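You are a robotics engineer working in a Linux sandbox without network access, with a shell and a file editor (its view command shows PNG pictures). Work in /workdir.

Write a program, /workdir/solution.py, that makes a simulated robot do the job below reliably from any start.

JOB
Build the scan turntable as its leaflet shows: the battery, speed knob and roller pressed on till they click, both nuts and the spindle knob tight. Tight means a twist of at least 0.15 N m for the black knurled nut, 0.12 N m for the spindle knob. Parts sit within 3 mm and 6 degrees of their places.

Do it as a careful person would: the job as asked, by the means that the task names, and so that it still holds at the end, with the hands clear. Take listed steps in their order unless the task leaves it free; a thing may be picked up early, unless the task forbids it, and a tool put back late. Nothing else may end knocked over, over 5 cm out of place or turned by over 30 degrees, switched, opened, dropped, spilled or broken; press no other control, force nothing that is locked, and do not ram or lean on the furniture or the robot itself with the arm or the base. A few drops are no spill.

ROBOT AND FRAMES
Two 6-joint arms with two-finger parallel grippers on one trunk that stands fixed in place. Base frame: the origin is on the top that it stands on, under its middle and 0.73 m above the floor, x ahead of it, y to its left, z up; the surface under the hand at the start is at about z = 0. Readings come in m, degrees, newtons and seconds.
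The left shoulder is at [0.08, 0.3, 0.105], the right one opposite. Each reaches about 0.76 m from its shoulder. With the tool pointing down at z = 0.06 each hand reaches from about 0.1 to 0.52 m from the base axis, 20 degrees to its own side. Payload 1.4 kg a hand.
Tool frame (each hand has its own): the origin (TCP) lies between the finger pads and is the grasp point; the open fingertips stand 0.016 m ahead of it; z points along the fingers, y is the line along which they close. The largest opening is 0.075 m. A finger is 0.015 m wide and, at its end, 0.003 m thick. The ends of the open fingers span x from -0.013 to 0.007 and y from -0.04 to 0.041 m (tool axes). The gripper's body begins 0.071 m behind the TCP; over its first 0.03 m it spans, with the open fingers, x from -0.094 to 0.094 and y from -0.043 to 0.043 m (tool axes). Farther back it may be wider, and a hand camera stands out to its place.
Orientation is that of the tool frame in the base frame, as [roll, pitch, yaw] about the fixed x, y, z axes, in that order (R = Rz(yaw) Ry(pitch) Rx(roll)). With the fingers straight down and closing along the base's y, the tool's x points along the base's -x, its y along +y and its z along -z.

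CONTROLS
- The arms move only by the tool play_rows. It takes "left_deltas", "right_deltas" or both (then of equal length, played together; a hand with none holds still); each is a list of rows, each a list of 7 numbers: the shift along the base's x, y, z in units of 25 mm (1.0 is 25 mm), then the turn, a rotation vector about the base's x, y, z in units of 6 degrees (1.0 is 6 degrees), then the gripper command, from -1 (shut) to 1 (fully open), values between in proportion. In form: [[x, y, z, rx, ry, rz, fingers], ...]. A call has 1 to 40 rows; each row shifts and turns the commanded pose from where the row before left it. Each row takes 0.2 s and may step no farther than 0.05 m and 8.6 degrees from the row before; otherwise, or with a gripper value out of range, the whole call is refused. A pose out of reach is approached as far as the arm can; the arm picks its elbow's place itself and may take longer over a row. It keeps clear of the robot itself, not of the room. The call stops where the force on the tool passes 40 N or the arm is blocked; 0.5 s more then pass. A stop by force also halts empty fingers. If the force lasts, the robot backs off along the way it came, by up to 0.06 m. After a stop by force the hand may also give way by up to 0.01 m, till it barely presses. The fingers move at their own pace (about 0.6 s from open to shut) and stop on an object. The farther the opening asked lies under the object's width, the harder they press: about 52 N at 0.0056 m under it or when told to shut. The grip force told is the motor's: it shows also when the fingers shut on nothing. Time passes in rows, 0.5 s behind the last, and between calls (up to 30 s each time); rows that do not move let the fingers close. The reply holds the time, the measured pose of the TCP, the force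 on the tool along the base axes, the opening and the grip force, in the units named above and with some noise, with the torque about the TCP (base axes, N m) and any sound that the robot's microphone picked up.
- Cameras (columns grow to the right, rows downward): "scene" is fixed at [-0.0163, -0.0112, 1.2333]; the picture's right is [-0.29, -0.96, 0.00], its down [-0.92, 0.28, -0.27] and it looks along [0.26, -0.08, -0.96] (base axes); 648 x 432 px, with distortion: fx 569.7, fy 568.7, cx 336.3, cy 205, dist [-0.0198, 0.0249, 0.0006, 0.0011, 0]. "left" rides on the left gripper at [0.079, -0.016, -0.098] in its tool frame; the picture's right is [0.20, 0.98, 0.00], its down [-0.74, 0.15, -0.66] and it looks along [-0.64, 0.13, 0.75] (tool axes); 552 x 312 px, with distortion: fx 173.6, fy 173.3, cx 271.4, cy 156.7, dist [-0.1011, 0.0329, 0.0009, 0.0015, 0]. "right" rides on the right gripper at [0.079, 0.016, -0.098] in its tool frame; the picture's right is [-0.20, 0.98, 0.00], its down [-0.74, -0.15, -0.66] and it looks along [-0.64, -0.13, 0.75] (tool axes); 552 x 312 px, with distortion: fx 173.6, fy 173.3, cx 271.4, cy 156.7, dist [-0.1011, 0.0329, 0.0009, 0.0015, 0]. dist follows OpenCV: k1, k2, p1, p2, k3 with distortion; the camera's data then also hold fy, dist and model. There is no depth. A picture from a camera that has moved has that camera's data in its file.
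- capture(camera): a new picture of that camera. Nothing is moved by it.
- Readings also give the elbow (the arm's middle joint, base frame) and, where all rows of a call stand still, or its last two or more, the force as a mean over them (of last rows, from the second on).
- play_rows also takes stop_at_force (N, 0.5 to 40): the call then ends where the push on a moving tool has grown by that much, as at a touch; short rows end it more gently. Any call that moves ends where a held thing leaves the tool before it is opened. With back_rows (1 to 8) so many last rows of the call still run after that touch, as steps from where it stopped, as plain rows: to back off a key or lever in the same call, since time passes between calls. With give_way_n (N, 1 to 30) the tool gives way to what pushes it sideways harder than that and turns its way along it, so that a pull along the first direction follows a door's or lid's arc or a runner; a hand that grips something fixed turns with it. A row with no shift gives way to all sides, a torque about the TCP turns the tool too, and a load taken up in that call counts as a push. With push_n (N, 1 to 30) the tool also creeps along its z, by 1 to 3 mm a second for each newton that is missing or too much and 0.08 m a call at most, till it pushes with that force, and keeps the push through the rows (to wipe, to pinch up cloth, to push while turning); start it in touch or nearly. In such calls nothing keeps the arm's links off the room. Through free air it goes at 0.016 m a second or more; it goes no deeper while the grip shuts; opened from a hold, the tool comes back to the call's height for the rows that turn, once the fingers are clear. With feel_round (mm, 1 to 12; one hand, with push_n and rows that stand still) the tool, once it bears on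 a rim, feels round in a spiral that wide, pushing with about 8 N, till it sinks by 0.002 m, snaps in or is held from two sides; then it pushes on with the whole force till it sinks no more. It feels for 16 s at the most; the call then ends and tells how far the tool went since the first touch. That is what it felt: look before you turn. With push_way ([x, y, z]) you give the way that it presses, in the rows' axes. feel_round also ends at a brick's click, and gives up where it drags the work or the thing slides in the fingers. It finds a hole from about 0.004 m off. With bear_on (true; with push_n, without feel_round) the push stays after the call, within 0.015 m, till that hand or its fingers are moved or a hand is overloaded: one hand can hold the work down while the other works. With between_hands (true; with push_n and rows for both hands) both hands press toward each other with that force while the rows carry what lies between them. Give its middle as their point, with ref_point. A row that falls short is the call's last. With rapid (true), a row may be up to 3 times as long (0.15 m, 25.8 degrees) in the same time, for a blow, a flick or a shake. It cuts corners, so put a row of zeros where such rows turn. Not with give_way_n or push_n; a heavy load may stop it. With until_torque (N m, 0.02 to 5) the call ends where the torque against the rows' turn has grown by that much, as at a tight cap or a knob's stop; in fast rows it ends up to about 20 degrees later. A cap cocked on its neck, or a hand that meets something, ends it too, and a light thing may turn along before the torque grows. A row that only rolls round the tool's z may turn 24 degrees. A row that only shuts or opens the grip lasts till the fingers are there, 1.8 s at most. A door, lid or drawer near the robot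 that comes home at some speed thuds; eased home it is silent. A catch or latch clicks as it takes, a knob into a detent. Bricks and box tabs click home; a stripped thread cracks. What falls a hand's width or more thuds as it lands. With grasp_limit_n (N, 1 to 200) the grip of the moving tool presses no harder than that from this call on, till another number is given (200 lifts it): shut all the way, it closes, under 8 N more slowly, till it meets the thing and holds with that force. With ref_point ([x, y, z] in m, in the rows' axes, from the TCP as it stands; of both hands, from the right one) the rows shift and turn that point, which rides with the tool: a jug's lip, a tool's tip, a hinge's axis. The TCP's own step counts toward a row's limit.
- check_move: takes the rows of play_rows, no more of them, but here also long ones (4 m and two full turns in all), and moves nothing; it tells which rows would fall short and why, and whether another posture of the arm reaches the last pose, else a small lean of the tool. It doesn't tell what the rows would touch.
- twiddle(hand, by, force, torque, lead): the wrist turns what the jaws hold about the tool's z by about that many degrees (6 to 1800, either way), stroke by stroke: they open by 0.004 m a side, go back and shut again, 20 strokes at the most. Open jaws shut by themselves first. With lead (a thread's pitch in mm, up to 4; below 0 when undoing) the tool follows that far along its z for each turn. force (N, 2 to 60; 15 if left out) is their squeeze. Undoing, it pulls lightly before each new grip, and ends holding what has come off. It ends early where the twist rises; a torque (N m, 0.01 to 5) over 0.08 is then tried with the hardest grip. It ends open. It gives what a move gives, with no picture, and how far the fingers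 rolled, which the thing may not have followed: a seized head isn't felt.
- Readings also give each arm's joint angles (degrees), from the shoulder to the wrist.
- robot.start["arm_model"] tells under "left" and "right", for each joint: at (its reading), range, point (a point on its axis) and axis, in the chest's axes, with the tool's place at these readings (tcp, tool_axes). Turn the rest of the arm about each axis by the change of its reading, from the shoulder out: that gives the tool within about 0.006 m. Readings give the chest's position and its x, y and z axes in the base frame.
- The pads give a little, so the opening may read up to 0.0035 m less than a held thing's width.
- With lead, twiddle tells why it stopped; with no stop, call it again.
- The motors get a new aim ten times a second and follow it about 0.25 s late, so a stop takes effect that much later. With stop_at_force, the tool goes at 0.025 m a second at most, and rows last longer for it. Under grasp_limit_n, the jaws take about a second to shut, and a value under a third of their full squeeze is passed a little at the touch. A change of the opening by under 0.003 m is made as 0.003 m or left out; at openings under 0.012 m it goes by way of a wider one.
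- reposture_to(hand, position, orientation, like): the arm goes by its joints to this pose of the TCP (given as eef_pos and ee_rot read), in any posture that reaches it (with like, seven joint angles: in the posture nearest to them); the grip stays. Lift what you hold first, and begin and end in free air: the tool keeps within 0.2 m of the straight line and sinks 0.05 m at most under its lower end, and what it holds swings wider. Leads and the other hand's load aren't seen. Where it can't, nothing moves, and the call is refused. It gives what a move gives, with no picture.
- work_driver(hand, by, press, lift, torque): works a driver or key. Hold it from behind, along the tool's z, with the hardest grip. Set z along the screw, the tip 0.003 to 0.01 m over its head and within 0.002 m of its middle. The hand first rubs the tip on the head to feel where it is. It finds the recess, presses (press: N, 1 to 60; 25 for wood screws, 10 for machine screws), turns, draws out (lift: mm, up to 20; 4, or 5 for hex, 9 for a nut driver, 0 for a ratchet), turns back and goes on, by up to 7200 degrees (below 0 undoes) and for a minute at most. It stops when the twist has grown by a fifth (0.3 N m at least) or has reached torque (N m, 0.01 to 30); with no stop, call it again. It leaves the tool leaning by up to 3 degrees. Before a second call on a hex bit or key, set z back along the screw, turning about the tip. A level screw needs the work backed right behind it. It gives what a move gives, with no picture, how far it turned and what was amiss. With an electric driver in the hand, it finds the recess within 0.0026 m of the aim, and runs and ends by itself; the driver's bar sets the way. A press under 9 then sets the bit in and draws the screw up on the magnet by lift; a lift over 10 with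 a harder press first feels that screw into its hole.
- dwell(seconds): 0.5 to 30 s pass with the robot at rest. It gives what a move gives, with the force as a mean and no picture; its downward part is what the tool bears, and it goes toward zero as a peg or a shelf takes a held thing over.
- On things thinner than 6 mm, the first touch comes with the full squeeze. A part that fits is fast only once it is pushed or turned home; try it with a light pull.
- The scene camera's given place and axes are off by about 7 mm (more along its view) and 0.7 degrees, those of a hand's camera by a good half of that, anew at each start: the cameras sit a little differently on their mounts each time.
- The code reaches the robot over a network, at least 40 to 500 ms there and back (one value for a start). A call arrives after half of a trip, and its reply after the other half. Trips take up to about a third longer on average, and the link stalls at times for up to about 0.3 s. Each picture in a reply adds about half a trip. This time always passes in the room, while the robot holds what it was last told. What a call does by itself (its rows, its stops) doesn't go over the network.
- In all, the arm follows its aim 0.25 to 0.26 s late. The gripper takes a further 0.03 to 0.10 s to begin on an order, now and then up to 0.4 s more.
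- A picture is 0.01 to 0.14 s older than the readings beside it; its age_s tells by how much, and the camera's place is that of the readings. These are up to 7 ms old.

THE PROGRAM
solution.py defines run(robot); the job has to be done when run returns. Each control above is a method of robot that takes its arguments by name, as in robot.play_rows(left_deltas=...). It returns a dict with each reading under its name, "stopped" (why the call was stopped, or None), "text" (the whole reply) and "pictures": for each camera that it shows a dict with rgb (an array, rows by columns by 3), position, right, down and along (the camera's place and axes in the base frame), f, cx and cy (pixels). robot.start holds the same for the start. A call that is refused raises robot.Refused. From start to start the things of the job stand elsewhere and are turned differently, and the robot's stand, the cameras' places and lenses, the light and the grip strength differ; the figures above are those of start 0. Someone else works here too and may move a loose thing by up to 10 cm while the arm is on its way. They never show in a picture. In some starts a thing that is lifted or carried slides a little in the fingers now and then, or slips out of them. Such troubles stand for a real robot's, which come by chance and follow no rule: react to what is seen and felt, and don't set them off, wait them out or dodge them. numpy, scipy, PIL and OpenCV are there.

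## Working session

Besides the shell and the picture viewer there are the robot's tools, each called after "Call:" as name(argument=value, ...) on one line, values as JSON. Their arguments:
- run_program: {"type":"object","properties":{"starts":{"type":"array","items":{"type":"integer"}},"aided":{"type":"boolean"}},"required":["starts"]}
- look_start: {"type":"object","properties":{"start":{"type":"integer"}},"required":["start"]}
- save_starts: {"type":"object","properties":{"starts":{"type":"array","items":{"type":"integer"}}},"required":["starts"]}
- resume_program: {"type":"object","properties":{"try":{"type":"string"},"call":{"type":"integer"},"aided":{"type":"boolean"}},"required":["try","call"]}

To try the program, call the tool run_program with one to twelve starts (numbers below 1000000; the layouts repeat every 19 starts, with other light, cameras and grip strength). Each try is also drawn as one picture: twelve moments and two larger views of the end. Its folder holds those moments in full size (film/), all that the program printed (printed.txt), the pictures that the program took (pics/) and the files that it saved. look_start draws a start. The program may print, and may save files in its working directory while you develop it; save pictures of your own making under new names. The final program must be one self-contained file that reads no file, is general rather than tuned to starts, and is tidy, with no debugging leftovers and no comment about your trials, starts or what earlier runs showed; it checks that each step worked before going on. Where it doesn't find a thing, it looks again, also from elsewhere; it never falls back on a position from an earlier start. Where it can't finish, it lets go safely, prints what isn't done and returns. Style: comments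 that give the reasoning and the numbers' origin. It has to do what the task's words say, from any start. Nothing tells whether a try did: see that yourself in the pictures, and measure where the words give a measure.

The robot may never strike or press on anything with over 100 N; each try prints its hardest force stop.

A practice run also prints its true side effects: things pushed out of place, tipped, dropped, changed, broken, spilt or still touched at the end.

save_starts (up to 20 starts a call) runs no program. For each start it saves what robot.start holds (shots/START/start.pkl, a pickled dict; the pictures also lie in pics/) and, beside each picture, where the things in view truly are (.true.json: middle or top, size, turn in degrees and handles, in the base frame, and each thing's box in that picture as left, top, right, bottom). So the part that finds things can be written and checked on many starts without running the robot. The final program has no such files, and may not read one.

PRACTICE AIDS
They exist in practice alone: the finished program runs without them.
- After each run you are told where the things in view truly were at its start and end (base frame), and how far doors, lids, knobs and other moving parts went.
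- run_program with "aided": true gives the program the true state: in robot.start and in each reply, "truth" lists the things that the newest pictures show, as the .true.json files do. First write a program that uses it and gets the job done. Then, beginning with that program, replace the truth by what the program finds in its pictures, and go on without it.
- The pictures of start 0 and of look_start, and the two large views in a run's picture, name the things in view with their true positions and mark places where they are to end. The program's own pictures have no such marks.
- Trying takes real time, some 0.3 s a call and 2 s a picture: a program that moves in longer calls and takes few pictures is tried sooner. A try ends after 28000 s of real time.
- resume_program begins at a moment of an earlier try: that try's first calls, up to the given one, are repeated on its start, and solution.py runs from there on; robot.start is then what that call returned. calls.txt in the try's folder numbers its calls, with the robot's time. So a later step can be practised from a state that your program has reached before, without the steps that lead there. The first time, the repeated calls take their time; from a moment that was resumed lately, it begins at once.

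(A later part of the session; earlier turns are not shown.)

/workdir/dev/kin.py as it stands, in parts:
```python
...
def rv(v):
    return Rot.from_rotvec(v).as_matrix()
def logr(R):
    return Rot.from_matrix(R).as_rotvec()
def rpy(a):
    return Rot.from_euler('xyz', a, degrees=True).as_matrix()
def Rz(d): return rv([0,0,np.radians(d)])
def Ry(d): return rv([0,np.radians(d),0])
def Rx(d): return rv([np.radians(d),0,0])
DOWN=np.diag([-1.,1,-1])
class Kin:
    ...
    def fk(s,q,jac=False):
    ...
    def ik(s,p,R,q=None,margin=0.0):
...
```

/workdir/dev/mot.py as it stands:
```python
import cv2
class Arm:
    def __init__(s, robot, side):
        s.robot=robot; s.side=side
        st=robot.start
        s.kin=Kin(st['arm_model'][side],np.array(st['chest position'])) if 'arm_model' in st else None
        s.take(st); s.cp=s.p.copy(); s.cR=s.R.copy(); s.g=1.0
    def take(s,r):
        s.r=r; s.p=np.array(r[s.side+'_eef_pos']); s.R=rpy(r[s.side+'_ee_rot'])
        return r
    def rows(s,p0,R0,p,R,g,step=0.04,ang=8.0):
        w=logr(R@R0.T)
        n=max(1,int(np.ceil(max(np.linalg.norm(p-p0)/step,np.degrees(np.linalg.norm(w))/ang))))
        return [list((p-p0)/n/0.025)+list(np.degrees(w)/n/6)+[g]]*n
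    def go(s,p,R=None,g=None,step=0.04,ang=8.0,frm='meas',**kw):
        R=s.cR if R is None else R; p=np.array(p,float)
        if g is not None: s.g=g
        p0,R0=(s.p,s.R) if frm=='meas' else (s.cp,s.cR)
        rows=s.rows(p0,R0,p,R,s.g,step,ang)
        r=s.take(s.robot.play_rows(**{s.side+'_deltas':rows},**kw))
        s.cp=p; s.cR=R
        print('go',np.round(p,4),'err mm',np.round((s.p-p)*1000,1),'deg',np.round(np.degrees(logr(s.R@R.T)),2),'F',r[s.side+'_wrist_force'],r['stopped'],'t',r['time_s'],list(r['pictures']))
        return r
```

View /workdir/v/a.png

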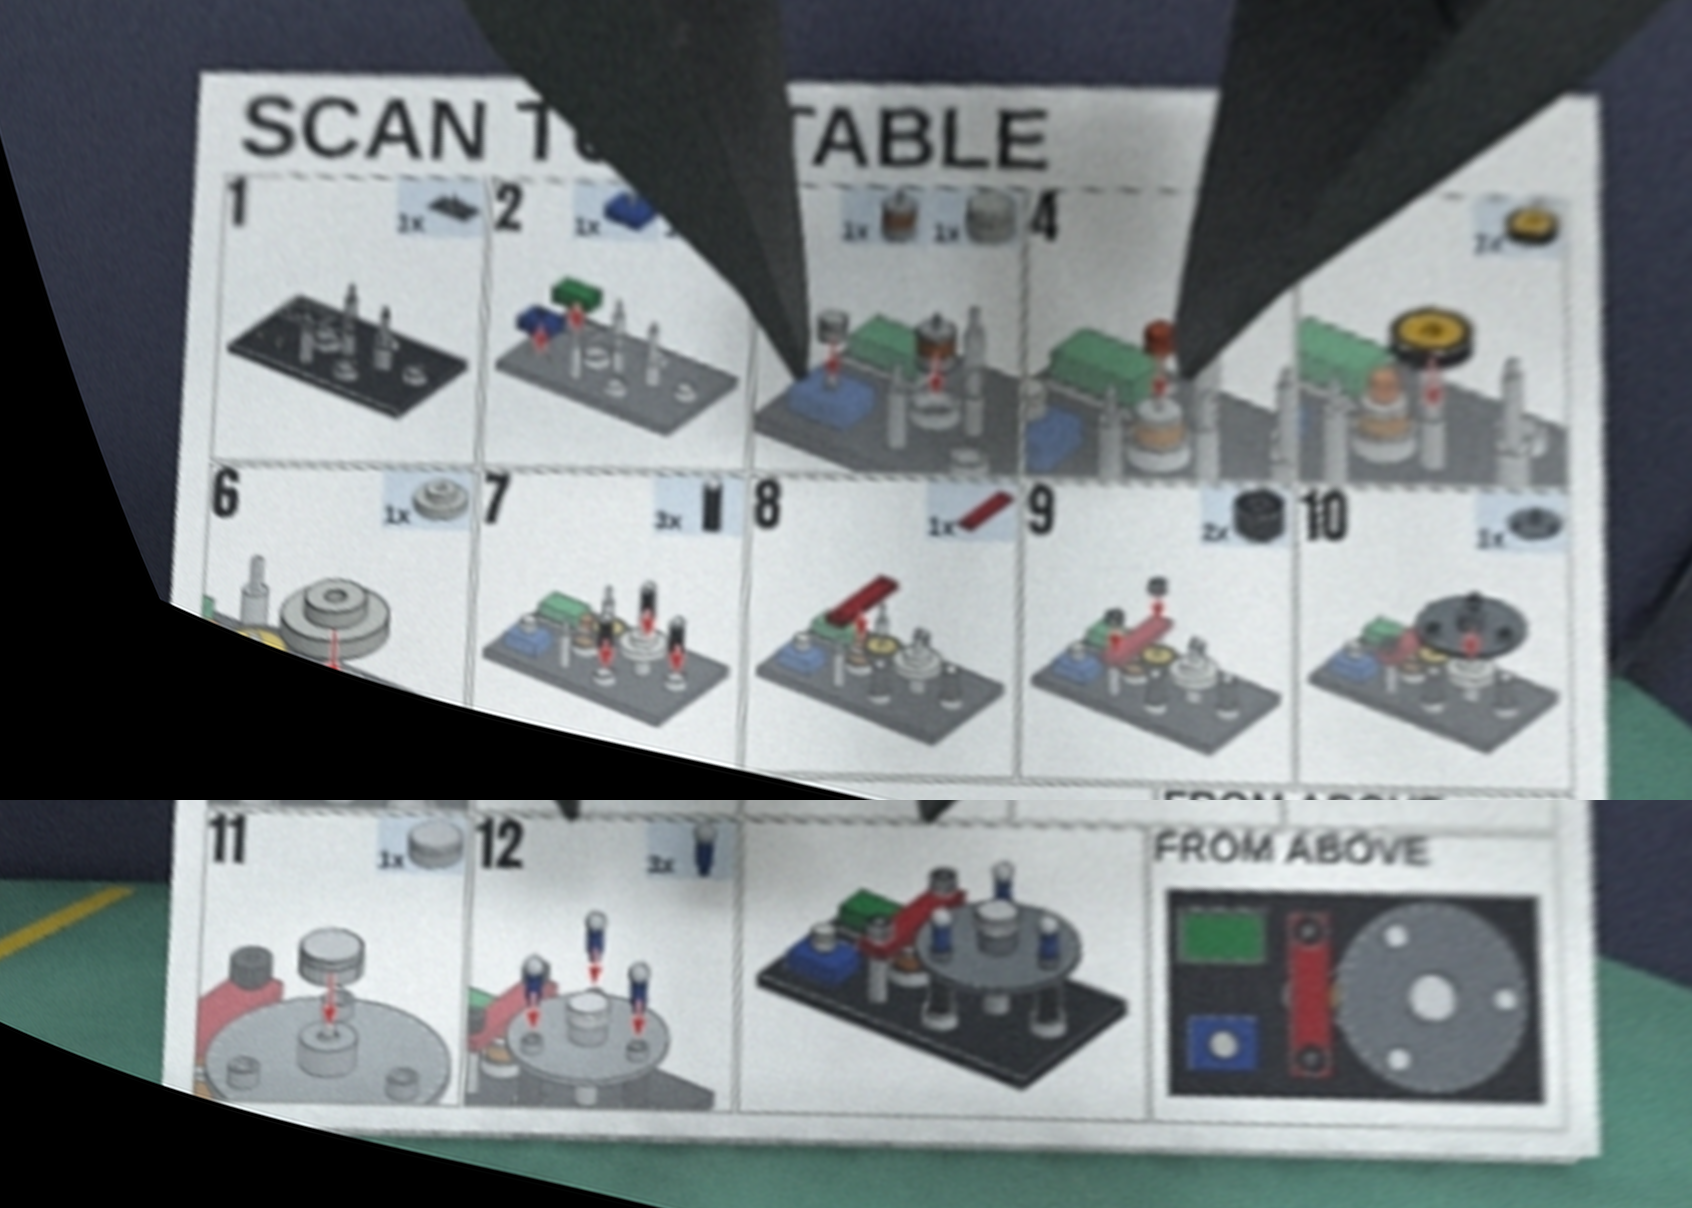

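```bash
cd /workdir/dev && cat > e2.py <<'EOF'
def run(robot):
    a=Arm(robot,'right')
    def rel(d,n=1,**kw):
        p0=a.p.copy(); R0=a.R.copy()
        d=list(d)+[0]*(6-len(d))
        row=[x/25/n for x in d[:3]]+[x/6/n for x in d[3:]]+[1]
        r=a.take(robot.play_rows(right_deltas=[row]*n,**kw))
        a.cp=a.cp+np.array(d[:3])/1000; a.cR=rv(np.radians(d[3:]))@a.cR
        print(d,n,'moved',np.round((a.p-p0)*1000,1),np.round(np.degrees(logr(a.R@R0.T)),2),'cum err',np.round((a.p-a.cp)*1000,1),np.round(np.degrees(logr(a.R@a.cR.T)),2),r['right_wrist_force'],r['time_s'],r['right_joint angles'],r['stopped'])
    a.go([0.33,-0.3,0.13],DOWN)
    for ax in range(3):
        for s in [1,1,1,1,1,1,-1,-1,-1,-1,-1,-1,-1,-1,3,3,3,-3,-3,-3,10,-10,10,-10]:
            d=[0,0,0]; d[ax]=s*(-1 if ax==2 else 1); rel(d)
    for ax in range(3,6):
        for s in [1,1,1,-1,-1,-1,-1,3,-3]:
            d=[0]*6; d[ax]=s; rel(d)
    for k in range(3):
        rel([50,0,0],2); rel([0,0,0]); rel([-50,0,0],2); rel([0,0,0],4)
    print(robot.check_move(right_deltas=[[10,0,0,0,0,0,1]]))
EOF
cat kin.py mot.py e2.py > ../solution.py
```

```text
(no output)
```

Call:
run_program(starts=[4], aided=true)

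```text
start 4: the program ran to its end; ended at 94 s after 113 calls; force stops 0; side effects: none; picture: runs/004_start4/film.png
truly, at the start (base frame, m): turntable base middle [0.407, -0.045, 0.048], turned -90.0 degrees; speed controller middle [0.297, 0.291, 0.016], turned 103.0 degrees; can motor middle [0.305, -0.152, 0.02], turned -147.0 degrees; idler wheel middle [0.535, 0.243, 0.006], turned -38.0 degrees; drum wheel middle [0.377, 0.129, 0.011], turned 12.0 degrees; ball post middle [0.472, -0.354, 0.026], turned 89.0 degrees; ball post middle [0.139, -0.302, 0.026], turned 163.0 degrees; motor bridge middle [0.15, 0.05, 0.005], turned -70.0 degrees; scan platter middle [0.586, -0.337, 0.011], turned 91.0 degrees; marker peg middle [0.265, -0.075, 0.022], turned -26.0 degrees; marker peg middle [0.466, -0.394, 0.022], turned 132.0 degrees; marker peg middle [0.252, 0.057, 0.022], turned 55.0 degrees; battery pack middle [0.438, 0.292, 0.01], turned -19.0 degrees; speed knob middle [0.463, 0.136, 0.008], turned 121.0 degrees; drive roller middle [0.227, 0.197, 0.007], turned 142.0 degrees; black knurled nut middle [0.504, -0.118, 0.008], turned -15.0 degrees
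truly, at the end (base frame, m): turntable base middle [0.407, -0.045, 0.048], turned -90.0 degrees; speed controller middle [0.297, 0.291, 0.016], turned 103.0 degrees; can motor middle [0.305, -0.152, 0.02], turned -147.0 degrees; idler wheel middle [0.535, 0.243, 0.006], turned -38.0 degrees; drum wheel middle [0.377, 0.129, 0.011], turned 12.0 degrees; ball post middle [0.472, -0.354, 0.026], turned 89.0 degrees; ball post middle [0.139, -0.302, 0.026], turned 163.0 degrees; motor bridge middle [0.15, 0.05, 0.005], turned -70.0 degrees; scan platter middle [0.586, -0.337, 0.011], turned 91.0 degrees; marker peg middle [0.265, -0.075, 0.022], turned -26.0 degrees; marker peg middle [0.466, -0.394, 0.022], turned 132.0 degrees; marker peg middle [0.252, 0.057, 0.022], turned 55.0 degrees; battery pack middle [0.438, 0.292, 0.01], turned -19.0 degrees; speed knob middle [0.463, 0.136, 0.008], turned 121.0 degrees; drive roller middle [0.227, 0.197, 0.007], turned 142.0 degrees; black knurled nut middle [0.504, -0.118, 0.008], turned -15.0 degrees
4 at its end (1 is at the shoulder); short by 0.134 m and 0.0 degrees; no clear posture reaches the last pose from here; it does with the tool turned by [-1.0, -30.0, 1.0] degrees about the base axes)', 'truth': [{'name': 'turntable base', 'centre': [0.407, -0.045, 0.048], 'size': [0.25, 0.14, 0.097], 'yaw': -90.0, 'tilt': 0, 'foot_top_z': [0.0, 0.097]}, {'name': 'speed controller', 'centre': [0.297, 0.291, 0.016], 'size': [0.046, 0.036, 0.031], 'yaw': 103.0, 'tilt': 0, 'foot_top_z': [0.0, 0.031]}, {'name': 'can motor', 'centre': [0.305, -0.152, 0.02], 'size': [0.026, 0.026, 0.039], 'yaw': -147.0, 'tilt': 0, 'foot_top_z': [0.0, 0.039]}, {'name': 'idler wheel', 'centre': [0.535, 0.243, 0.006], 'size': [0.044, 0.044, 0.012], 'yaw':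 -38.0, 'tilt': 0, 'foot_top_z': [0.0, 0.012]}, {'name': 'drum wheel', 'centre': [0.377, 0.129, 0.011], 'size': [0.056, 0.056, 0.022], 'yaw': 12.0, 'tilt': 0, 'foot_top_z': [0.0, 0.022]}, {'name': 'ball post', 'centre': [0.472, -0.354, 0.026], 'size': [0.018, 0.018, 0.052], 'yaw': 89.0, 'tilt': 0, 'foot_top_z': [0.0, 0.052]}, {'name': 'ball post', 'centre': [0.139, -0.302, 0.026], 'size': [0.018, 0.018, 0.052], 'yaw': 163.0, 'tilt': 0, 'foot_top_z': [0.0, 0.052]}, {'name': 'motor bridge', 'centre': [0.15, 0.05, 0.005], 'size': [0.026, 0.11, 0.01], 'yaw': -70.0, 'tilt': 0, 'foot_top_z': [0.0, 0.01]}, {'name': 'scan platter', 'centre': [0.586, -0.337, 0.011], 'size': [0.128, 0.128, 0.022], 'yaw': 91.0, 'tilt': 0, 'foot_top_z': [0.0, 0.022]}, {'name': 'marker peg', 'centre': [0.265, -0.075, 0.022], 'size': [0.016, 0.016, 0.044], 'yaw': -26.0, 'tilt': 0, 'foot_top_z': [0.0, 0.045]}, {'name': 'marker peg', 'centre': [0.466, -0.394, 0.022], 'size': [0.016, 0.016, 0.044], 'yaw': 132.0, 'tilt': 0, 'foot_top_z': [0.0, 0.045]}, {'name': 'marker peg', 'centre': [0.252, 0.057, 0.022], 'size': [0.016, 0.016, 0.044], 'yaw': 55.0, 'tilt': 0, 'foot_top_z': [0.0, 0.045]}, {'name': 'battery pack', 'centre': [0.438, 0.292, 0.01], 'size': [0.052, 0.03, 0.02], 'yaw': -19.0, 'tilt': 0, 'foot_top_z': [0.0, 0.02]}, {'name': 'speed knob', 'centre': [0.463, 0.136, 0.008], 'size': [0.02, 0.02, 0.015], 'yaw': 121.0, 'tilt': 0, 'foot_top_z': [0.0, 0.015]}, {'name': 'drive roller', 'centre': [0.227, 0.197, 0.007], 'size': [0.016, 0.016, 0.013], 'yaw': 142.0, 'tilt': 0, 'foot_top_z': [0.0, 0.013]}, {'name': 'black knurled nut', 'centre': [0.504, -0.118, 0.008], 'size': [0.022, 0.022, 0.016], 'yaw': -15.0, 'tilt': 0, 'foot_top_z': [0.0, 0.016]}], 'pictures': {}}
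```

```bash
cd /workdir; cut -c1-175 runs/004_start4/printed.txt | sed 's/  */ /g' | sed -n '1,26p;50,73p;86,114p'; tail -1 runs/004_start4/printed.txt | cut -c1-700
```

```text
go [ 0.33 -0.3 0.13] err mm [ 1.5 3.6 -0.5] deg [0.3 0.3 0.1] F [1.8, 0.6, 1.1] None t 1.0 []
[1, 0, 0, 0, 0, 0] 1 moved [-0.1 0. 0. ] [ 0.1 0.1 -0. ] cum err [ 0.4 3.6 -0.5] [0.4 0.4 0.1] [0.3, 0.3, -0.2] 1.8 [0.5, 9.8, 0.0, 93.0, 77.6, 89.6, 0.4] None
[1, 0, 0, 0, 0, 0] 1 moved [ 0. -0.8 -0.2] [-0.1 -0. 0. ] cum err [-0.6 2.8 -0.7] [0.3 0.4 0.1] [1.2, 0.0, 0.4] 2.6 [0.4, 9.8, 0.0, 93.0, 77.6, 89.6, 0.3] None
[1, 0, 0, 0, 0, 0] 1 moved [0.1 0. 0.1] [0. 0. 0.] cum err [-1.5 2.8 -0.6] [0.3 0.4 0.1] [0.2, -0.1, 0.8] 3.4 [0.4, 9.8, 0.0, 93.0, 77.6, 89.6, 0.3] None
[1, 0, 0, 0, 0, 0] 1 moved [ 0. -0.2 0. ] [0. 0. 0.] cum err [-2.5 2.6 -0.6] [0.3 0.4 0.1] [-0.3, -0.4, 0.1] 4.2 [0.3, 9.8, 0.0, 93.0, 77.6, 89.6, 0.2] None
[1, 0, 0, 0, 0, 0] 1 moved [ 0.2 -0.2 0.1] [0. 0. 0.] cum err [-3.3 2.4 -0.5] [0.3 0.4 0.1] [-1.2, 1.3, -0.7] 5.0 [0.2, 9.8, 0.0, 92.9, 77.6, 89.7, 0.1] None
[1, 0, 0, 0, 0, 0] 1 moved [ 0.5 -0.1 0.1] [0. 0. 0.] cum err [-3.8 2.3 -0.4] [0.3 0.4 0.1] [-2.1, 1.1, -1.0] 5.8 [0.2, 9.9, 0.0, 92.8, 77.6, 89.7, 0.1] None
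[-1, 0, 0, 0, 0, 0] 1 moved [ 0. -0.1 0. ] [ 0. -0.1 0. ] cum err [-2.8 2.2 -0.4] [0.3 0.3 0.1] [-0.6, 0.4, -0.2] 6.6 [0.2, 9.9, 0.0, 92.8, 77.6, 89.7, 0.1] None
[-1, 0, 0, 0, 0, 0] 1 moved [ 0. -0.1 0. ] [0. 0. 0.] cum err [-1.8 2.1 -0.4] [0.3 0.3 0.1] [-2.0, 0.6, 0.1] 7.4 [0.2, 9.9, 0.0, 92.8, 77.6, 89.7, 0.1] None
[-1, 0, 0, 0, 0, 0] 1 moved [0. 0. 0.] [0. 0. 0.] cum err [-0.8 2.1 -0.4] [0.3 0.3 0.1] [0.5, 0.9, -0.7] 8.2 [0.2, 9.9, 0.0, 92.8, 77.6, 89.7, 0.1] None
[-1, 0, 0, 0, 0, 0] 1 moved [-0.1 0. 0. ] [0. 0. 0.] cum err [ 0.1 2.1 -0.4] [0.3 0.3 0.1] [-0.9, 0.3, -0.7] 9.0 [0.2, 9.9, 0.0, 92.8, 77.6, 89.7, 0.1] None
[-1, 0, 0, 0, 0, 0] 1 moved [ 0. -0.1 0. ] [0. 0. 0.] cum err [ 1.1 2. -0.4] [0.3 0.3 0.1] [0.7, 0.7, 0.9] 9.9 [0.2, 9.9, 0.0, 92.9, 77.6, 89.7, 0.1] None
[-1, 0, 0, 0, 0, 0] 1 moved [-0.7 -0.2 -0.9] [-0. 0.2 0. ] cum err [ 1.4 1.8 -1.3] [0.3 0.5 0.1] [1.1, -0.3, 0.1] 10.7 [0.2, 9.8, 0.0, 93.1, 77.5, 89.7, 0.1] None
[-1, 0, 0, 0, 0, 0] 1 moved [-1.1 0.3 -0.1] [-0. 0.1 -0. ] cum err [ 1.3 2.1 -1.4] [0.3 0.6 0.1] [1.8, 0.0, 0.5] 11.5 [0.2, 9.7, 0.0, 93.3, 77.5, 89.7, 0.1] None
[-1, 0, 0, 0, 0, 0] 1 moved [-1.2 -0.1 -0.4] [0. 0. 0.] cum err [ 1.1 2. -1.8] [0.3 0.6 0.1] [2.0, 0.0, 0.7] 12.3 [0.2, 9.5, 0.0, 93.6, 77.5, 89.7, 0.1] None
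[3, 0, 0, 0, 0, 0] 1 moved [ 0. -0.1 0.1] [-0. 0.1 -0. ] cum err [-1.9 1.9 -1.7] [0.3 0.7 0.1] [0.9, 0.5, -0.7] 13.1 [0.2, 9.6, 0.0, 93.6, 77.6, 89.7, 0.1] None
[3, 0, 0, 0, 0, 0] 1 moved [ 1.1 -0.3 0.8] [ 0. -0.2 0. ] cum err [-3.8 1.6 -0.9] [0.3 0.5 0.1] [-1.3, -0.2, -0.4] 13.9 [0.1, 9.6, 0.0, 93.3, 77.6, 89.7, 0.0] None
[3, 0, 0, 0, 0, 0] 1 moved [ 3.8 -0.1 1.5] [ 0. -0.4 -0. ] cum err [-3. 1.5 0.6] [0.3 0.1 0.1] [-1.9, 0.6, -1.1] 14.8 [0.1, 10.1, 0.0, 92.4, 77.6, 89.7, 0.0] None
[-3, 0, 0, 0, 0, 0] 1 moved [ 0. 0.3 -0.1] [ 0. -0.1 -0. ] cum err [0. 1.8 0.5] [0.3 0. 0.1] [0.0, -0.1, 0.0] 15.6 [0.2, 10.0, 0.0, 92.4, 77.6, 89.7, 0.0] None
[-3, 0, 0, 0, 0, 0] 1 moved [-0.9 -0.2 -0.7] [-0. 0.2 0. ] cum err [ 2.1 1.6 -0.2] [0.3 0.2 0.1] [2.4, 0.0, -0.2] 16.4 [0.1, 10.0, 0.0, 92.7, 77.6, 89.7, 0.0] None
[-3, 0, 0, 0, 0, 0] 1 moved [-3.9 0.2 -0.7] [-0. 0.2 -0. ] cum err [ 1.2 1.8 -0.9] [0.3 0.4 0.1] [2.8, 0.9, 1.4] 17.2 [0.2, 9.3, 0.0, 93.6, 77.5, 89.7, 0.0] None
[10, 0, 0, 0, 0, 0] 1 moved [4.3 0. 0.6] [ 0. -0.1 0. ] cum err [-4.5 1.8 -0.3] [0.3 0.3 0.1] [-1.8, 0.3, -1.2] 18.0 [0.2, 10.2, 0.0, 92.5, 77.6, 89.7, 0.0] None
[-10, 0, 0, 0, 0, 0] 1 moved [-5.2 -0.2 -3. ] [-0. 0.5 -0. ] cum err [ 0.3 1.6 -3.3] [0.3 0.8 0.1] [1.8, 0.4, 0.3] 18.8 [0.1, 9.4, 0.0, 94.1, 77.2, 89.7, 0.0] None
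[10, 0, 0, 0, 0, 0] 1 moved [ 5.9 -0.3 2.7] [ 0. -0.6 0. ] cum err [-3.8 1.3 -0.6] [0.3 0.2 0.1] [-4.0, -0.4, -2.2] 19.6 [0.1, 10.2, 0.0, 92.5, 77.4, 89.7, 0.0] None
[-10, 0, 0, 0, 0, 0] 1 moved [-5.2 0.3 -2.1] [-0. 0.4 0. ] cum err [ 1. 1.6 -2.7] [0.3 0.6 0.1] [3.1, -0.5, 1.3] 20.4 [0.1, 9.4, 0.0, 94.0, 77.2, 89.7, 0.0] None
[0, 1, 0, 0, 0, 0] 1 moved [-0.3 0.8 0. ] [-0. 0. 0.2] cum err [ 0.7 1.4 -2.7] [0.3 0.6 0.3] [2.5, -0.3, 0.8] 21.2 [0.3, 9.5, 0.0, 93.9, 77.2, 89.7, 0.0] None
[0, 0, -1, 0, 0, 0] 1 moved [ 0.1 -0.2 -0.1] [-0. -0. -0.1] cum err [ 0.7 2.2 -1.2] [ 0.2 0.5 -0.1] [0.8, 0.0, 0.9] 40.6 [-0.1, 9.2, 0.0, 94.0, 77.2, 89.8, 0.0] None
[0, 0, -1, 0, 0, 0] 1 moved [-0.4 0.1 -0.4] [0. 0. 0.] cum err [ 0.3 2.3 -0.6] [ 0.2 0.5 -0.1] [1.6, 0.5, 0.8] 41.4 [-0.1, 9.2, 0.0, 94.1, 77.1, 89.8, 0.0] None
[0, 0, -1, 0, 0, 0] 1 moved [-0.6 -0.1 -1.9] [0. 0.2 0. ] cum err [-0.3 2.2 -1.5] [ 0.2 0.7 -0.1] [1.2, -0.8, 1.3] 42.2 [-0.1, 9.2, 0.0, 94.6, 76.9, 89.8, 0.0] None
[0, 0, -1, 0, 0, 0] 1 moved [ 0.3 0. -0.4] [-0. -0.1 -0. ] cum err [ 0. 2.2 -0.9] [ 0.2 0.6 -0.1] [2.2, -0.2, 0.4] 43.0 [-0.1, 9.2, 0.0, 94.6, 76.7, 89.8, 0.0] None
[0, 0, -1, 0, 0, 0] 1 moved [ 0.2 -0.1 -0.1] [0. 0. 0.] cum err [0.2 2.1 0. ] [ 0.2 0.6 -0.1] [1.6, 0.1, 1.8] 43.9 [-0.1, 9.2, 0.0, 94.7, 76.7, 89.8, 0.0] None
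[0, 0, -1, 0, 0, 0] 1 moved [ 0.3 0.2 -0.7] [-0. -0.1 0. ] cum err [0.5 2.3 0.3] [ 0.2 0.5 -0.1] [0.6, 0.4, 0.9] 44.7 [-0.1, 9.2, 0.0, 94.9, 76.4, 89.8, 0.0] None
[0, 0, 1, 0, 0, 0] 1 moved [-0.1 0. 0. ] [ 0. 0.1 -0. ] cum err [ 0.4 2.3 -0.7] [ 0.2 0.6 -0.1] [0.3, -0.4, 0.3] 45.5 [-0.1, 9.2, 0.0, 94.9, 76.5, 89.8, 0.0] None
[0, 0, 1, 0, 0, 0] 1 moved [0. 0. 0.] [-0. -0.1 0. ] cum err [ 0.4 2.3 -1.7] [ 0.2 0.5 -0.1] [0.8, -0.5, 0.2] 46.3 [-0.1, 9.2, 0.0, 94.9, 76.5, 89.8, 0.0] None
[0, 0, 1, 0, 0, 0] 1 moved [-0.1 0. 0.1] [0. 0. 0.] cum err [ 0.3 2.3 -2.6] [ 0.2 0.5 -0.1] [1.0, 0.1, 0.6] 47.1 [-0.1, 9.2, 0.0, 94.9, 76.5, 89.8, 0.0] None
[0, 0, 1, 0, 0, 0] 1 moved [-0.3 -0.1 0.2] [ 0. 0.1 -0. ] cum err [ 0. 2.2 -3.4] [ 0.2 0.6 -0.1] [0.5, 0.7, -1.1] 47.9 [-0.1, 9.2, 0.0, 94.8, 76.6, 89.8, 0.0] None
[0, 0, 1, 0, 0, 0] 1 moved [ 0.2 0. -0.1] [0. 0. 0.] cum err [ 0.2 2.2 -4.5] [ 0.2 0.6 -0.1] [-0.1, -0.3, -0.7] 48.8 [-0.1, 9.2, 0.0, 94.8, 76.5, 89.8, 0.0] None
[0, 0, 1, 0, 0, 0] 1 moved [-0.5 0. 0.3] [0. 0. 0.] cum err [-0.3 2.2 -5.2] [ 0.2 0.6 -0.1] [0.2, 0.5, -0.5] 49.6 [-0.1, 9.2, 0.0, 94.8, 76.6, 89.8, 0.0] None
[0, 0, 1, 0, 0, 0] 1 moved [-0.1 -0.1 0.6] [0. 0.1 0. ] cum err [-0.4 2.1 -5.6] [ 0.2 0.7 -0.1] [-1.1, 0.2, -1.5] 50.4 [-0.1, 9.2, 0.0, 94.7, 76.8, 89.8, 0.0] None
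[0, 0, 1, 0, 0, 0] 1 moved [0.5 0. 1.6] [-0. -0.1 -0. ] cum err [ 0.1 2.1 -5. ] [ 0.2 0.6 -0.1] [-1.3, 0.8, -3.0] 51.2 [-0.1, 9.2, 0.0, 94.2, 77.1, 89.8, 0.0] None
[0, 0, -3, 0, 0, 0] 1 moved [ 0.5 -0.1 -0.2] [-0. -0.2 0. ] cum err [ 0.6 2. -2.2] [ 0.2 0.4 -0.1] [-0.2, 0.8, 0.7] 52.0 [-0.1, 9.2, 0.0, 94.3, 77.0, 89.8, 0.0] None
[0, 0, -3, 0, 0, 0] 1 moved [-0.2 -0.2 -1.1] [ 0. 0.1 -0. ] cum err [ 0.4 1.8 -0.3] [ 0.2 0.5 -0.1] [1.4, -0.1, 0.4] 52.8 [-0.1, 9.2, 0.0, 94.6, 76.7, 89.8, 0.0] None
[0, 0, -3, 0, 0, 0] 1 moved [-0.1 0.4 -1.6] [0. 0. 0.] cum err [0.3 2.2 1.1] [ 0.2 0.5 -0.1] [1.1, 0.2, 1.6] 53.6 [-0.1, 9.2, 0.0, 95.0, 76.3, 89.8, 0.0] None
[0, 0, 3, 0, 0, 0] 1 moved [-0.2 -0.2 0.1] [0. 0. 0.] cum err [ 0.1 2. -1.8] [ 0.2 0.5 -0.1] [1.6, 0.5, 0.2] 54.4 [-0.1, 9.2, 0.0, 95.0, 76.4, 89.8, 0.0] None
[0, 0, 3, 0, 0, 0] 1 moved [-0.5 -0.1 0.2] [0. 0.2 0. ] cum err [-0.4 1.9 -4.6] [ 0.2 0.7 -0.1] [-0.6, -0.5, -1.3] 55.2 [-0.1, 9.2, 0.0, 94.9, 76.6, 89.8, 0.0] None
[0, 0, 3, 0, 0, 0] 1 moved [0.6 0.2 3. ] [-0. -0.2 -0. ] cum err [ 0.2 2.1 -4.6] [ 0.2 0.5 -0.1] [-0.3, 1.0, -0.5] 56.1 [-0.1, 9.2, 0.0, 94.3, 77.1, 89.8, 0.0] None
[0, 0, -10, 0, 0, 0] 1 moved [ 0.3 -0.3 -6.5] [-0. -0.1 0. ] cum err [ 0.5 1.8 -1.1] [ 0.2 0.4 -0.1] [1.9, 0.7, 0.6] 56.9 [-0.2, 9.2, 0.0, 95.7, 75.5, 89.8, 0.0] None
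[0, 0, 10, 0, 0, 0] 1 moved [-1.2 0. 5.6] [ 0. 0.3 -0. ] cum err [-0.7 1.8 -5.5] [ 0.2 0.7 -0.1] [-0.1, -0.6, -1.6] 57.7 [-0.2, 9.2, 0.0, 94.5, 77.1, 89.8, 0.0] None
[0, 0, -10, 0, 0, 0] 1 moved [ 1.1 -0.1 -5.3] [-0. -0.3 0. ] cum err [ 0.4 1.7 -0.8] [ 0.2 0.4 -0.1] [2.3, -0.2, 1.0] 58.5 [-0.2, 9.1, 0.0, 95.6, 75.6, 89.8, 0.0] None
[0, 0, 10, 0, 0, 0] 1 moved [-1.5 0.1 5.6] [ 0. 0.4 -0. ] cum err [-1.1 1.8 -5.2] [ 0.2 0.8 -0.1] [-0.2, 0.0, -1.8] 59.4 [-0.2, 9.1, 0.0, 94.5, 77.2, 89.8, 0.0] None
[0, 0, 0, 0, -1, 0] 1 moved [ 0.7 0.3 -0.4] [ 0. -0.3 0.1] cum err [-0.6 0.7 -0.7] [0.2 0.5 0.19] [1.3, -0.8, -0.3] 70.0 [0.2, 10.9, 0.0, 91.7, 79.9, 90.8, 0.0] None
[0, 0, 0, 0, -1, 0] 1 moved [ 1. -0.2 -0.4] [ 0. -0.7 0. ] cum err [ 0.4 0.5 -1.1] [0.2 0.8 0.2] [1.8, -0.4, 0.3] 70.8 [0.2, 10.4, 0.0, 92.2, 79.2, 90.8, 0.0] None
[0, 0, 0, 0, -1, 0] 1 moved [-0.3 0. 0.1] [ 0. -0.8 0. ] cum err [ 0.1 0.5 -1. ] [0.2 1. 0.2] [1.5, -1.4, 0.6] 71.7 [0.2, 9.6, 0.0, 93.0, 78.4, 90.8, 0.0] None
[0, 0, 0, 0, -1, 0] 1 moved [-0.2 0.1 0. ] [ 0. -1.2 -0. ] cum err [-0.1 0.6 -1. ] [0.2 0.8 0.2] [2.5, -0.3, 1.3] 72.5 [0.2, 8.5, 0.0, 94.1, 77.2, 90.8, 0.0] None
[0, 0, 0, 0, 3, 0] 1 moved [-1.5 -0.4 0.7] [-0.01 2. -0.1 ] cum err [-1.6 0.2 -0.3] [ 0.2 -0.2 0.09] [-1.1, -0.6, -0.9] 73.3 [0.1, 9.9, 0.0, 92.6, 79.3, 90.8, 0.0] Non
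[0, 0, 0, 0, -3, 0] 1 moved [ 2.9 0.4 -0.3] [ 0. -2.2 -0. ] cum err [ 1.3 0.6 -0.6] [0.2 0.6 0.1] [3.2, 0.3, 1.2] 74.1 [0.2, 8.5, 0.0, 93.9, 77.1, 90.8, 0.0] None
[0, 0, 0, 0, 0, 1] 1 moved [-0.5 0. -0.3] [-0. 0.1 0.2] cum err [ 0.8 0.6 -0.9] [ 0.19 0.7 -0.7 ] [1.6, 0.1, 1.3] 74.9 [0.2, 8.5, 0.0, 94.0, 77.2, 90.8, -0.1] None
[0, 0, 0, 0, 0, 1] 1 moved [0. 0.1 0.1] [-0. -0. 0.8] cum err [ 0.8 0.7 -0.8] [ 0.18 0.71 -0.9 ] [0.7, 0.6, 0.5] 75.7 [0.3, 8.5, 0.0, 94.0, 77.2, 90.8, -0.8] None
[0, 0, 0, 0, 0, 1] 1 moved [-0.7 -0.6 -0.3] [-0.1 -0. 1.1] cum err [ 0.1 0.1 -1.1] [ 0.07 0.7 -0.8 ] [2.8, 0.0, 0.4] 76.5 [0.4, 8.4, 0.0, 94.1, 77.1, 90.9, -1.8] None
[0, 0, 0, 0, 0, -1] 1 moved [ 0.1 0.3 -0.1] [ 0.01 -0.2 -0.2 ] cum err [ 0.2 0.4 -1.2] [0.08 0.5 0. ] [2.8, -0.5, 0.7] 77.3 [0.4, 8.2, 0.0, 94.3, 76.9, 90.9, -1.6] None
[0, 0, 0, 0, 0, -1] 1 moved [0. 0. 0.3] [ 0.1 -0.1 -0.7] cum err [ 0.2 0.4 -0.9] [0.19 0.4 0.3 ] [1.5, -0.9, 0.6] 78.1 [0.3, 8.2, 0.0, 94.4, 76.8, 90.8, -1.0] None
[0, 0, 0, 0, 0, -1] 1 moved [-0.1 -0.5 -0.1] [-0. 0.1 -1. ] cum err [ 0.1 -0.1 -1. ] [0.2 0.5 0.3] [0.5, 0.7, -0.2] 78.9 [0.1, 8.2, 0.0, 94.4, 76.9, 90.8, -0.2] None
[0, 0, 0, 0, 0, -1] 1 moved [0.1 0.6 0.1] [-0.1 -0.1 -0.9] cum err [ 0.2 0.5 -0.9] [0.11 0.4 0.4 ] [-0.4, 0.8, 0.3] 79.8 [0.1, 8.2, 0.0, 94.4, 76.9, 90.9, 0.8] None
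[0, 0, 0, 0, 0, 3] 1 moved [ 0. -0.5 -0.2] [ 0. -0. 2.3] cum err [ 0.2 0. -1.1] [ 0.09 0.4 -0.3 ] [1.3, -0.1, 0.4] 80.6 [0.3, 8.2, 0.0, 94.4, 76.8, 90.8, -1.4] None
[0, 0, 0, 0, 0, -3] 1 moved [-0.1 0.5 -0.1] [ 0. 0. -2.1] cum err [ 0.1 0.5 -1.2] [0.1 0.4 0.6] [1.6, -1.0, 1.0] 81.4 [0.1, 8.2, 0.0, 94.4, 76.9, 90.9, 0.5] None
[50, 0, 0, 0, 0, 0] 2 moved [47.8 1. 1.1] [-0. -0.7 -0. ] cum err [-2.1 1.5 -0.1] [ 0.1 -0.3 0.6] [-4.3, -0.3, -1.6] 82.4 [0.3, 18.2, 0.0, 81.6, 78.8, 90.9, 0.6] None
[0, 0, 0, 0, 0, 0] 1 moved [ 1.9 -0.4 0.6] [-0. -0.2 -0.2] cum err [-0.2 1.1 0.5] [ 0.09 -0.5 0.4 ] [0.8, 0.3, -0.1] 83.2 [0.2, 18.6, 0.0, 80.9, 79.0, 90.9, 0.8] None
[-50, 0, 0, 0, 0, 0] 2 moved [-48.2 -0.4 -1.3] [ 0.01 1. -0.1 ] cum err [ 1.6 0.7 -0.8] [0.11 0.5 0.3 ] [1.7, 0.6, 0.9] 84.2 [0.2, 8.6, 0.0, 93.9, 77.1, 90.9, 0.8] None
[0, 0, 0, 0, 0, 0] 4 moved [-0.5 0. -0.4] [ 0. 0.1 -0. ] cum err [ 1.1 0.7 -1.2] [0.11 0.6 0.3 ] [1.8, -0.6, 1.2] 85.6 [0.2, 8.6, 0.0, 94.0, 77.1, 90.9, 0.8] None
[50, 0, 0, 0, 0, 0] 2 moved [48.4 0.2 0.2] [-0.01 -0.9 0. ] cum err [-0.5 0.9 -1. ] [ 0.1 -0.3 0.3] [-2.6, 0.5, -1.1] 86.6 [0.2, 18.7, 0.0, 81.2, 78.8, 90.9, 0.8] None
[0, 0, 0, 0, 0, 0] 1 moved [ 0.3 -0.1 0. ] [-0. -0.1 -0. ] cum err [-0.2 0.8 -1. ] [ 0.09 -0.4 0.3 ] [-1.3, -0.3, -1.0] 87.4 [0.1, 18.6, 0.0, 81.2, 78.8, 90.9, 0.8] None
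[-50, 0, 0, 0, 0, 0] 2 moved [-48.6 -0.2 -1.4] [ 0.01 1. -0. ] cum err [ 1.2 0.6 -2.4] [0.11 0.6 0.3 ] [3.3, 0.0, -0.2] 88.4 [0.1, 8.6, 0.0, 94.2, 76.8, 90.9, 0.8] Non
[0, 0, 0, 0, 0, 0] 4 moved [-0.1 0.2 -0.1] [0. 0. 0.] cum err [ 1.1 0.8 -2.5] [0.11 0.6 0.3 ] [1.6, -1.0, 0.9] 89.8 [0.2, 8.6, 0.0, 94.2, 76.8, 90.9, 0.9] None
[50, 0, 0, 0, 0, 0] 2 moved [47.3 0. 1.3] [-0.01 -0.8 0. ] cum err [-1.6 0.8 -1.2] [ 0.1 -0.2 0.3] [-3.4, 0.6, -2.0] 90.9 [0.1, 18.4, 0.0, 81.6, 78.7, 90.9, 0.9] None
[0, 0, 0, 0, 0, 0] 1 moved [ 0.8 -0.1 0.5] [-0. -0.2 -0.1] cum err [-0.8 0.7 -0.7] [ 0.09 -0.4 0.2 ] [-1.5, -0.8, -1.2] 91.7 [0.1, 18.5, 0.0, 81.4, 78.7, 90.9, 0.9] None
[-50, 0, 0, 0, 0, 0] 2 moved [-47.6 -0.5 -1.3] [ 0.01 0.9 -0. ] cum err [ 1.6 0.2 -2. ] [0.11 0.5 0.2 ] [3.9, 0.7, 0.3] 92.7 [0.0, 8.5, 0.0, 94.2, 76.8, 90.9, 0.9] None
[0, 0, 0, 0, 0, 0] 4 moved [-0.1 0.1 -0.1] [ 0. 0.1 -0. ] cum err [ 1.5 0.3 -2.1] [0.11 0.6 0.2 ] [0.9, 0.1, 1.1] 94.1 [0.0, 8.6, 0.0, 94.2, 76.8, 90.9, 0.9] None
{'stopped': None, 'text': 'right hand would fall short: row 1 (row 1: joint 4 at its end (1 is at the shoulder); short by 0.134 m and 0.0 degrees; no clear posture reaches the
{'stopped': None, 'text': 'right hand would fall short: row 1 (row 1: joint 4 at its end (1 is at the shoulder); short by 0.134 m and 0.0 degrees; no clear posture reaches the last pose from here; it does with the tool turned by [-1.0, -30.0, 1.0] degrees about the base axes)', 'right hand would fall short': 'row 1 (row 1: joint 4 at its end (1 is at the shoulder); short by 0.134 m and 0.0 degrees; no clear posture reaches the last pose from here; it does with the tool turned by [-1.0, -30.0, 1.0] degrees about the base axes)', 'truth': [{'name': 'turntable base', 'centre': [0.407, -0.045, 0.048], 'size': [0.25, 0.14, 0.097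], 'yaw': -90.0, 'tilt': 0, 'foot_top_z': [0.0, 0.097]}, {'name': 'sp
```

```bash
cd /workdir/dev && cat > mot.py <<'EOF'
import cv2
CAMP={'right':np.array([0.079,0.016,-0.098]),'left':np.array([0.079,-0.016,-0.098])}
class Arm:
    def __init__(s, robot, side):
        s.robot=robot; s.side=side
        st=robot.start
        s.kin=Kin(st['arm_model'][side],np.array(st['chest position']))
        s.take(st); s.cp=s.p.copy(); s.cR=s.R.copy(); s.g=1.0; s.cq=s.q.copy()
    def take(s,r):
        s.r=r; s.p=np.array(r[s.side+'_eef_pos']); s.R=rpy(r[s.side+'_ee_rot'])
        s.q=np.radians(np.array(r[s.side+'_joint angles'])[s.kin.idx])
        s.F=np.array(r[s.side+'_wrist_force']); s.T=np.array(r[s.side+'_ft_torque']); s.w=r[s.side+'_opening']
        return r
    def play(s,poses,**kw):
        rows=[]
        for p,R in poses:
            rows.append(list((p-s.cp)/0.025)+list(np.degrees(logr(R@s.cR.T))/6)+[s.g]); s.cp=p; s.cR=R
        for i in range(0,len(rows),40):
            r=s.take(s.robot.play_rows(**{s.side+'_deltas':rows[i:i+40]},**kw))
            if r['stopped']:
                print('STOP',r['stopped']); s.cp=s.p.copy(); s.cR=s.R.copy(); break
        s.cq=s.kin.ik(s.cp,s.cR,s.q)[0]
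        return r
    def goq(s,q,g=None):
        if g is not None: s.g=g
        for n in range(1,80):
            ps=[s.kin.fk(s.cq+(q-s.cq)*i/n) for i in range(1,n+1)]
            al=[(s.cp,s.cR)]+ps
            if all(np.linalg.norm(a[0]-b[0])<0.045 and np.linalg.norm(logr(a[1]@b[1].T))<np.radians(8.3) for a,b in zip(al,al[1:])): break
        return s.play(ps)
    def goj(s,p,R,g=None):
        q,e,a=s.kin.ik(np.array(p,float),R,s.cq,1)
        if e>0.001: print('unreach',p,e,a)
        return s.goq(q,g)
    def go(s,p,R=None,g=None,step=0.04,ang=8.0,**kw):
        R=s.cR if R is None else R; p=np.array(p,float)
        if g is not None: s.g=g
        w=logr(R@s.cR.T)
        n=max(1,int(np.ceil(max(np.linalg.norm(p-s.cp)/step,np.degrees(np.linalg.norm(w))/ang))))
        return s.play([(s.cp+(p-s.cp)*i/n,rv(w*i/n)@s.cR) for i in range(1,n+1)],**kw)
LOG=[]
def snap(a,tag='',cam=None):
    cam=cam or a.side
    r=a.robot.capture(camera=cam)
    LOG.append(dict(tag=tag,side=a.side,cam=cam,pic=r['pictures'][cam],q=a.q.copy(),p=a.p.copy(),R=a.R.copy(),w=a.w,truth=r.get('truth'),F=a.F,T=a.T))
    return r['pictures'][cam]
def dump():
    pickle.dump(LOG,open('log.pkl','wb'))
EOF
cat > e3.py <<'EOF'
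def run(robot):
    t0=time.time()
    tr={t['name']:t for t in robot.start['truth']}
    c=np.array(tr['turntable base']['centre']); c[2]=0.01
    rng=np.random.default_rng(1)
    for side in ['right','left']:
        a=Arm(robot,side); sg=-1 if side=='right' else 1
        a.goj([0.33,sg*0.3,0.2],Ry(-20)@DOWN)
        qs=[]
        for it in range(3000):
            if len(qs)>=(30 if side=='right' else 14): break
            p=np.array([rng.uniform(0.2,0.47),c[1]+rng.uniform(-0.2,0.2),rng.uniform(0.09,0.22)])
            if p[2]<0.135 and abs(p[0]-c[0])<0.13 and abs(p[1]-c[1])<0.19: continue
            az=np.degrees(np.arctan2(p[1]-sg*0.3,p[0]-0.06))
            R=Rz(az)@Ry(-rng.uniform(-5,35))@Rx(rng.uniform(-20,20))@Rz(rng.uniform(-80,80))@DOWN
            cam=p+R@CAMP[side]
            if cam[2]<0.13 or cam[0]>0.5: continue
            d=R.T@(c-cam); d/=np.linalg.norm(d)
            if d@np.array([-0.3,0,0.954])<0.94: continue
            q,e,an=a.kin.ik(p,R,None,3)
            if e>0.0005: continue
            qs.append(q)
        print(side,len(qs),it,time.time()-t0)
        while qs:
            i=int(np.argmin([np.abs(q-a.cq).max() for q in qs])); q=qs.pop(i)
            zmin=min(a.kin.fk(a.cq+(q-a.cq)*t)[0][2] for t in np.linspace(0,1,10))
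            if zmin<0.13:
                for qq in [a.cq,q]:
                    p,R=a.kin.fk(qq); p[2]=max(p[2],0.15)
                    a.goq(a.kin.ik(p,R,qq,2)[0])
            a.goq(q); snap(a)
        p,R=a.kin.fk(a.cq); p[2]=max(p[2],0.16); a.goq(a.kin.ik(p,R,a.cq,2)[0])
        a.goj([0.2,sg*0.45,0.2],Rz(sg*45)@Ry(-20)@DOWN)
    snap(a,cam='scene')
    dump(); print('wall',time.time()-t0)
EOF
cat kin.py mot.py e3.py > ../solution.py
```

```text
(no output)
```

Call:
run_program(starts=[17,4], aided=true)

```text
start 17: the program ran to its end; ended at 98 s after 95 calls; force stops 0; side effects: none; picture: runs/005_start17/film.png
truly, at the start (base frame, m): turntable base middle [0.411, -0.149, 0.048], turned -90.0 degrees; speed controller middle [0.308, 0.113, 0.016], turned 73.0 degrees; can motor middle [0.489, 0.072, 0.02], turned 13.0 degrees; idler wheel middle [0.239, 0.048, 0.006], turned 179.0 degrees; drum wheel middle [0.284, -0.14, 0.011], turned -24.0 degrees; ball post middle [0.514, -0.06, 0.026], turned 32.0 degrees; ball post middle [0.228, -0.448, 0.026], turned -156.0 degrees; ball post middle [0.254, -0.265, 0.026], turned -17.0 degrees; motor bridge middle [0.404, 0.17, 0.005], turned -50.0 degrees; scan platter middle [0.445, -0.401, 0.011], turned -93.0 degrees; marker peg middle [0.256, -0.21, 0.022], turned 82.0 degrees; marker peg middle [0.178, -0.167, 0.022], turned -138.0 degrees; battery pack middle [0.537, 0.204, 0.01], turned -38.0 degrees; speed knob middle [0.139, -0.24, 0.008], turned -20.0 degrees; drive roller middle [0.196, -0.265, 0.007], turned -54.0 degrees; black knurled nut middle [0.368, 0.015, 0.008], turned -48.0 degrees
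truly, at the end (base frame, m): turntable base middle [0.411, -0.149, 0.048], turned -90.0 degrees; speed controller middle [0.308, 0.113, 0.016], turned 73.0 degrees; can motor middle [0.489, 0.072, 0.02], turned 13.0 degrees; idler wheel middle [0.239, 0.048, 0.006], turned 179.0 degrees; drum wheel middle [0.284, -0.14, 0.011], turned -24.0 degrees; ball post middle [0.514, -0.06, 0.026], turned 32.0 degrees; ball post middle [0.228, -0.448, 0.026], turned -156.0 degrees; ball post middle [0.254, -0.265, 0.026], turned -17.0 degrees; motor bridge middle [0.404, 0.17, 0.005], turned -50.0 degrees; scan platter middle [0.445, -0.401, 0.011], turned -93.0 degrees; marker peg middle [0.256, -0.21, 0.022], turned 82.0 degrees; marker peg middle [0.182, -0.355, 0.022], turned 99.0 degrees; marker peg middle [0.178, -0.167, 0.022], turned -138.0 degrees; battery pack middle [0.537, 0.204, 0.01], turned -38.0 degrees; speed knob middle [0.139, -0.24, 0.008], turned -20.0 degrees; drive roller middle [0.196, -0.265, 0.007], turned -54.0 degrees
right 30 226 0.6395266056060791
left 14 253 34.23225212097168
wall 53.68431854248047

start 4: the program ran to its end; ended at 88 s after 103 calls; force stops 0; side effects: none; picture: runs/005_start4/film.png
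truly, at the start (base frame, m): turntable base middle [0.407, -0.045, 0.048], turned -90.0 degrees; speed controller middle [0.297, 0.291, 0.016], turned 103.0 degrees; can motor middle [0.305, -0.152, 0.02], turned -147.0 degrees; idler wheel middle [0.535, 0.243, 0.006], turned -38.0 degrees; drum wheel middle [0.377, 0.129, 0.011], turned 12.0 degrees; ball post middle [0.472, -0.354, 0.026], turned 89.0 degrees; ball post middle [0.139, -0.302, 0.026], turned 163.0 degrees; motor bridge middle [0.15, 0.05, 0.005], turned -70.0 degrees; scan platter middle [0.586, -0.337, 0.011], turned 91.0 degrees; marker peg middle [0.265, -0.075, 0.022], turned -26.0 degrees; marker peg middle [0.466, -0.394, 0.022], turned 132.0 degrees; marker peg middle [0.252, 0.057, 0.022], turned 55.0 degrees; battery pack middle [0.438, 0.292, 0.01], turned -19.0 degrees; speed knob middle [0.463, 0.136, 0.008], turned 121.0 degrees; drive roller middle [0.227, 0.197, 0.007], turned 142.0 degrees; black knurled nut middle [0.504, -0.118, 0.008], turned -15.0 degrees
truly, at the end (base frame, m): turntable base middle [0.407, -0.045, 0.048], turned -90.0 degrees; speed controller middle [0.297, 0.291, 0.016], turned 103.0 degrees; can motor middle [0.305, -0.152, 0.02], turned -147.0 degrees; idler wheel middle [0.535, 0.243, 0.006], turned -38.0 degrees; drum wheel middle [0.377, 0.129, 0.011], turned 12.0 degrees; ball post middle [0.472, -0.354, 0.026], turned 89.0 degrees; ball post middle [0.13, -0.345, 0.026], turned 121.0 degrees; ball post middle [0.139, -0.302, 0.026], turned 163.0 degrees; motor bridge middle [0.15, 0.05, 0.005], turned -70.0 degrees; scan platter middle [0.586, -0.337, 0.011], turned 91.0 degrees; marker peg middle [0.265, -0.075, 0.022], turned -26.0 degrees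; marker peg middle [0.466, -0.394, 0.022], turned 132.0 degrees; marker peg middle [0.252, 0.057, 0.022], turned 55.0 degrees; battery pack middle [0.438, 0.292, 0.01], turned -19.0 degrees; speed knob middle [0.463, 0.136, 0.008], turned 121.0 degrees; drive roller middle [0.227, 0.197, 0.007], turned 142.0 degrees
right 30 227 0.6277778148651123
left 14 196 32.737019777297974
wall 54.66701889038086
```

```bash
ls /workdir/runs
```

```text
002_start4
003_start0
004_start4
005_start17
005_start4
```

```bash
cd /workdir/dev && cat > vw.py <<'EOF'
import pickle,cv2,numpy as np,glob,json,sys
def load(run):
    return pickle.load(open(glob.glob(f'/workdir/runs/{run}*/log.pkl')[0],'rb'))
def mont(ims,cols,fn='/workdir/v/a.png',labels=None):
    h=max(i.shape[0] for i in ims); w=max(i.shape[1] for i in ims)
    rows=(len(ims)+cols-1)//cols
    W=np.zeros((rows*h,cols*w,3),np.uint8)
    for i,im in enumerate(ims):
        im=np.ascontiguousarray(im).copy()
        cv2.putText(im,str(labels[i] if labels is not None else i),(3,14),0,0.5,(255,255,0),1,cv2.LINE_AA)
        W[i//cols*h:i//cols*h+im.shape[0],i%cols*w:i%cols*w+im.shape[1]]=im
    cv2.imwrite(fn,W[:,:,::-1])
def gam(im,g=0.7): return (255*(im/255.)**g).astype(np.uint8)
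EOF
python3 -c "
from vw import *
L=load('005_start17'); idx=list(range(0,44,4))+[43]
mont([L[i]['pic']['rgb'][::-1,::-1] for i in idx],3,labels=idx)"
```

```text
(no output)
```

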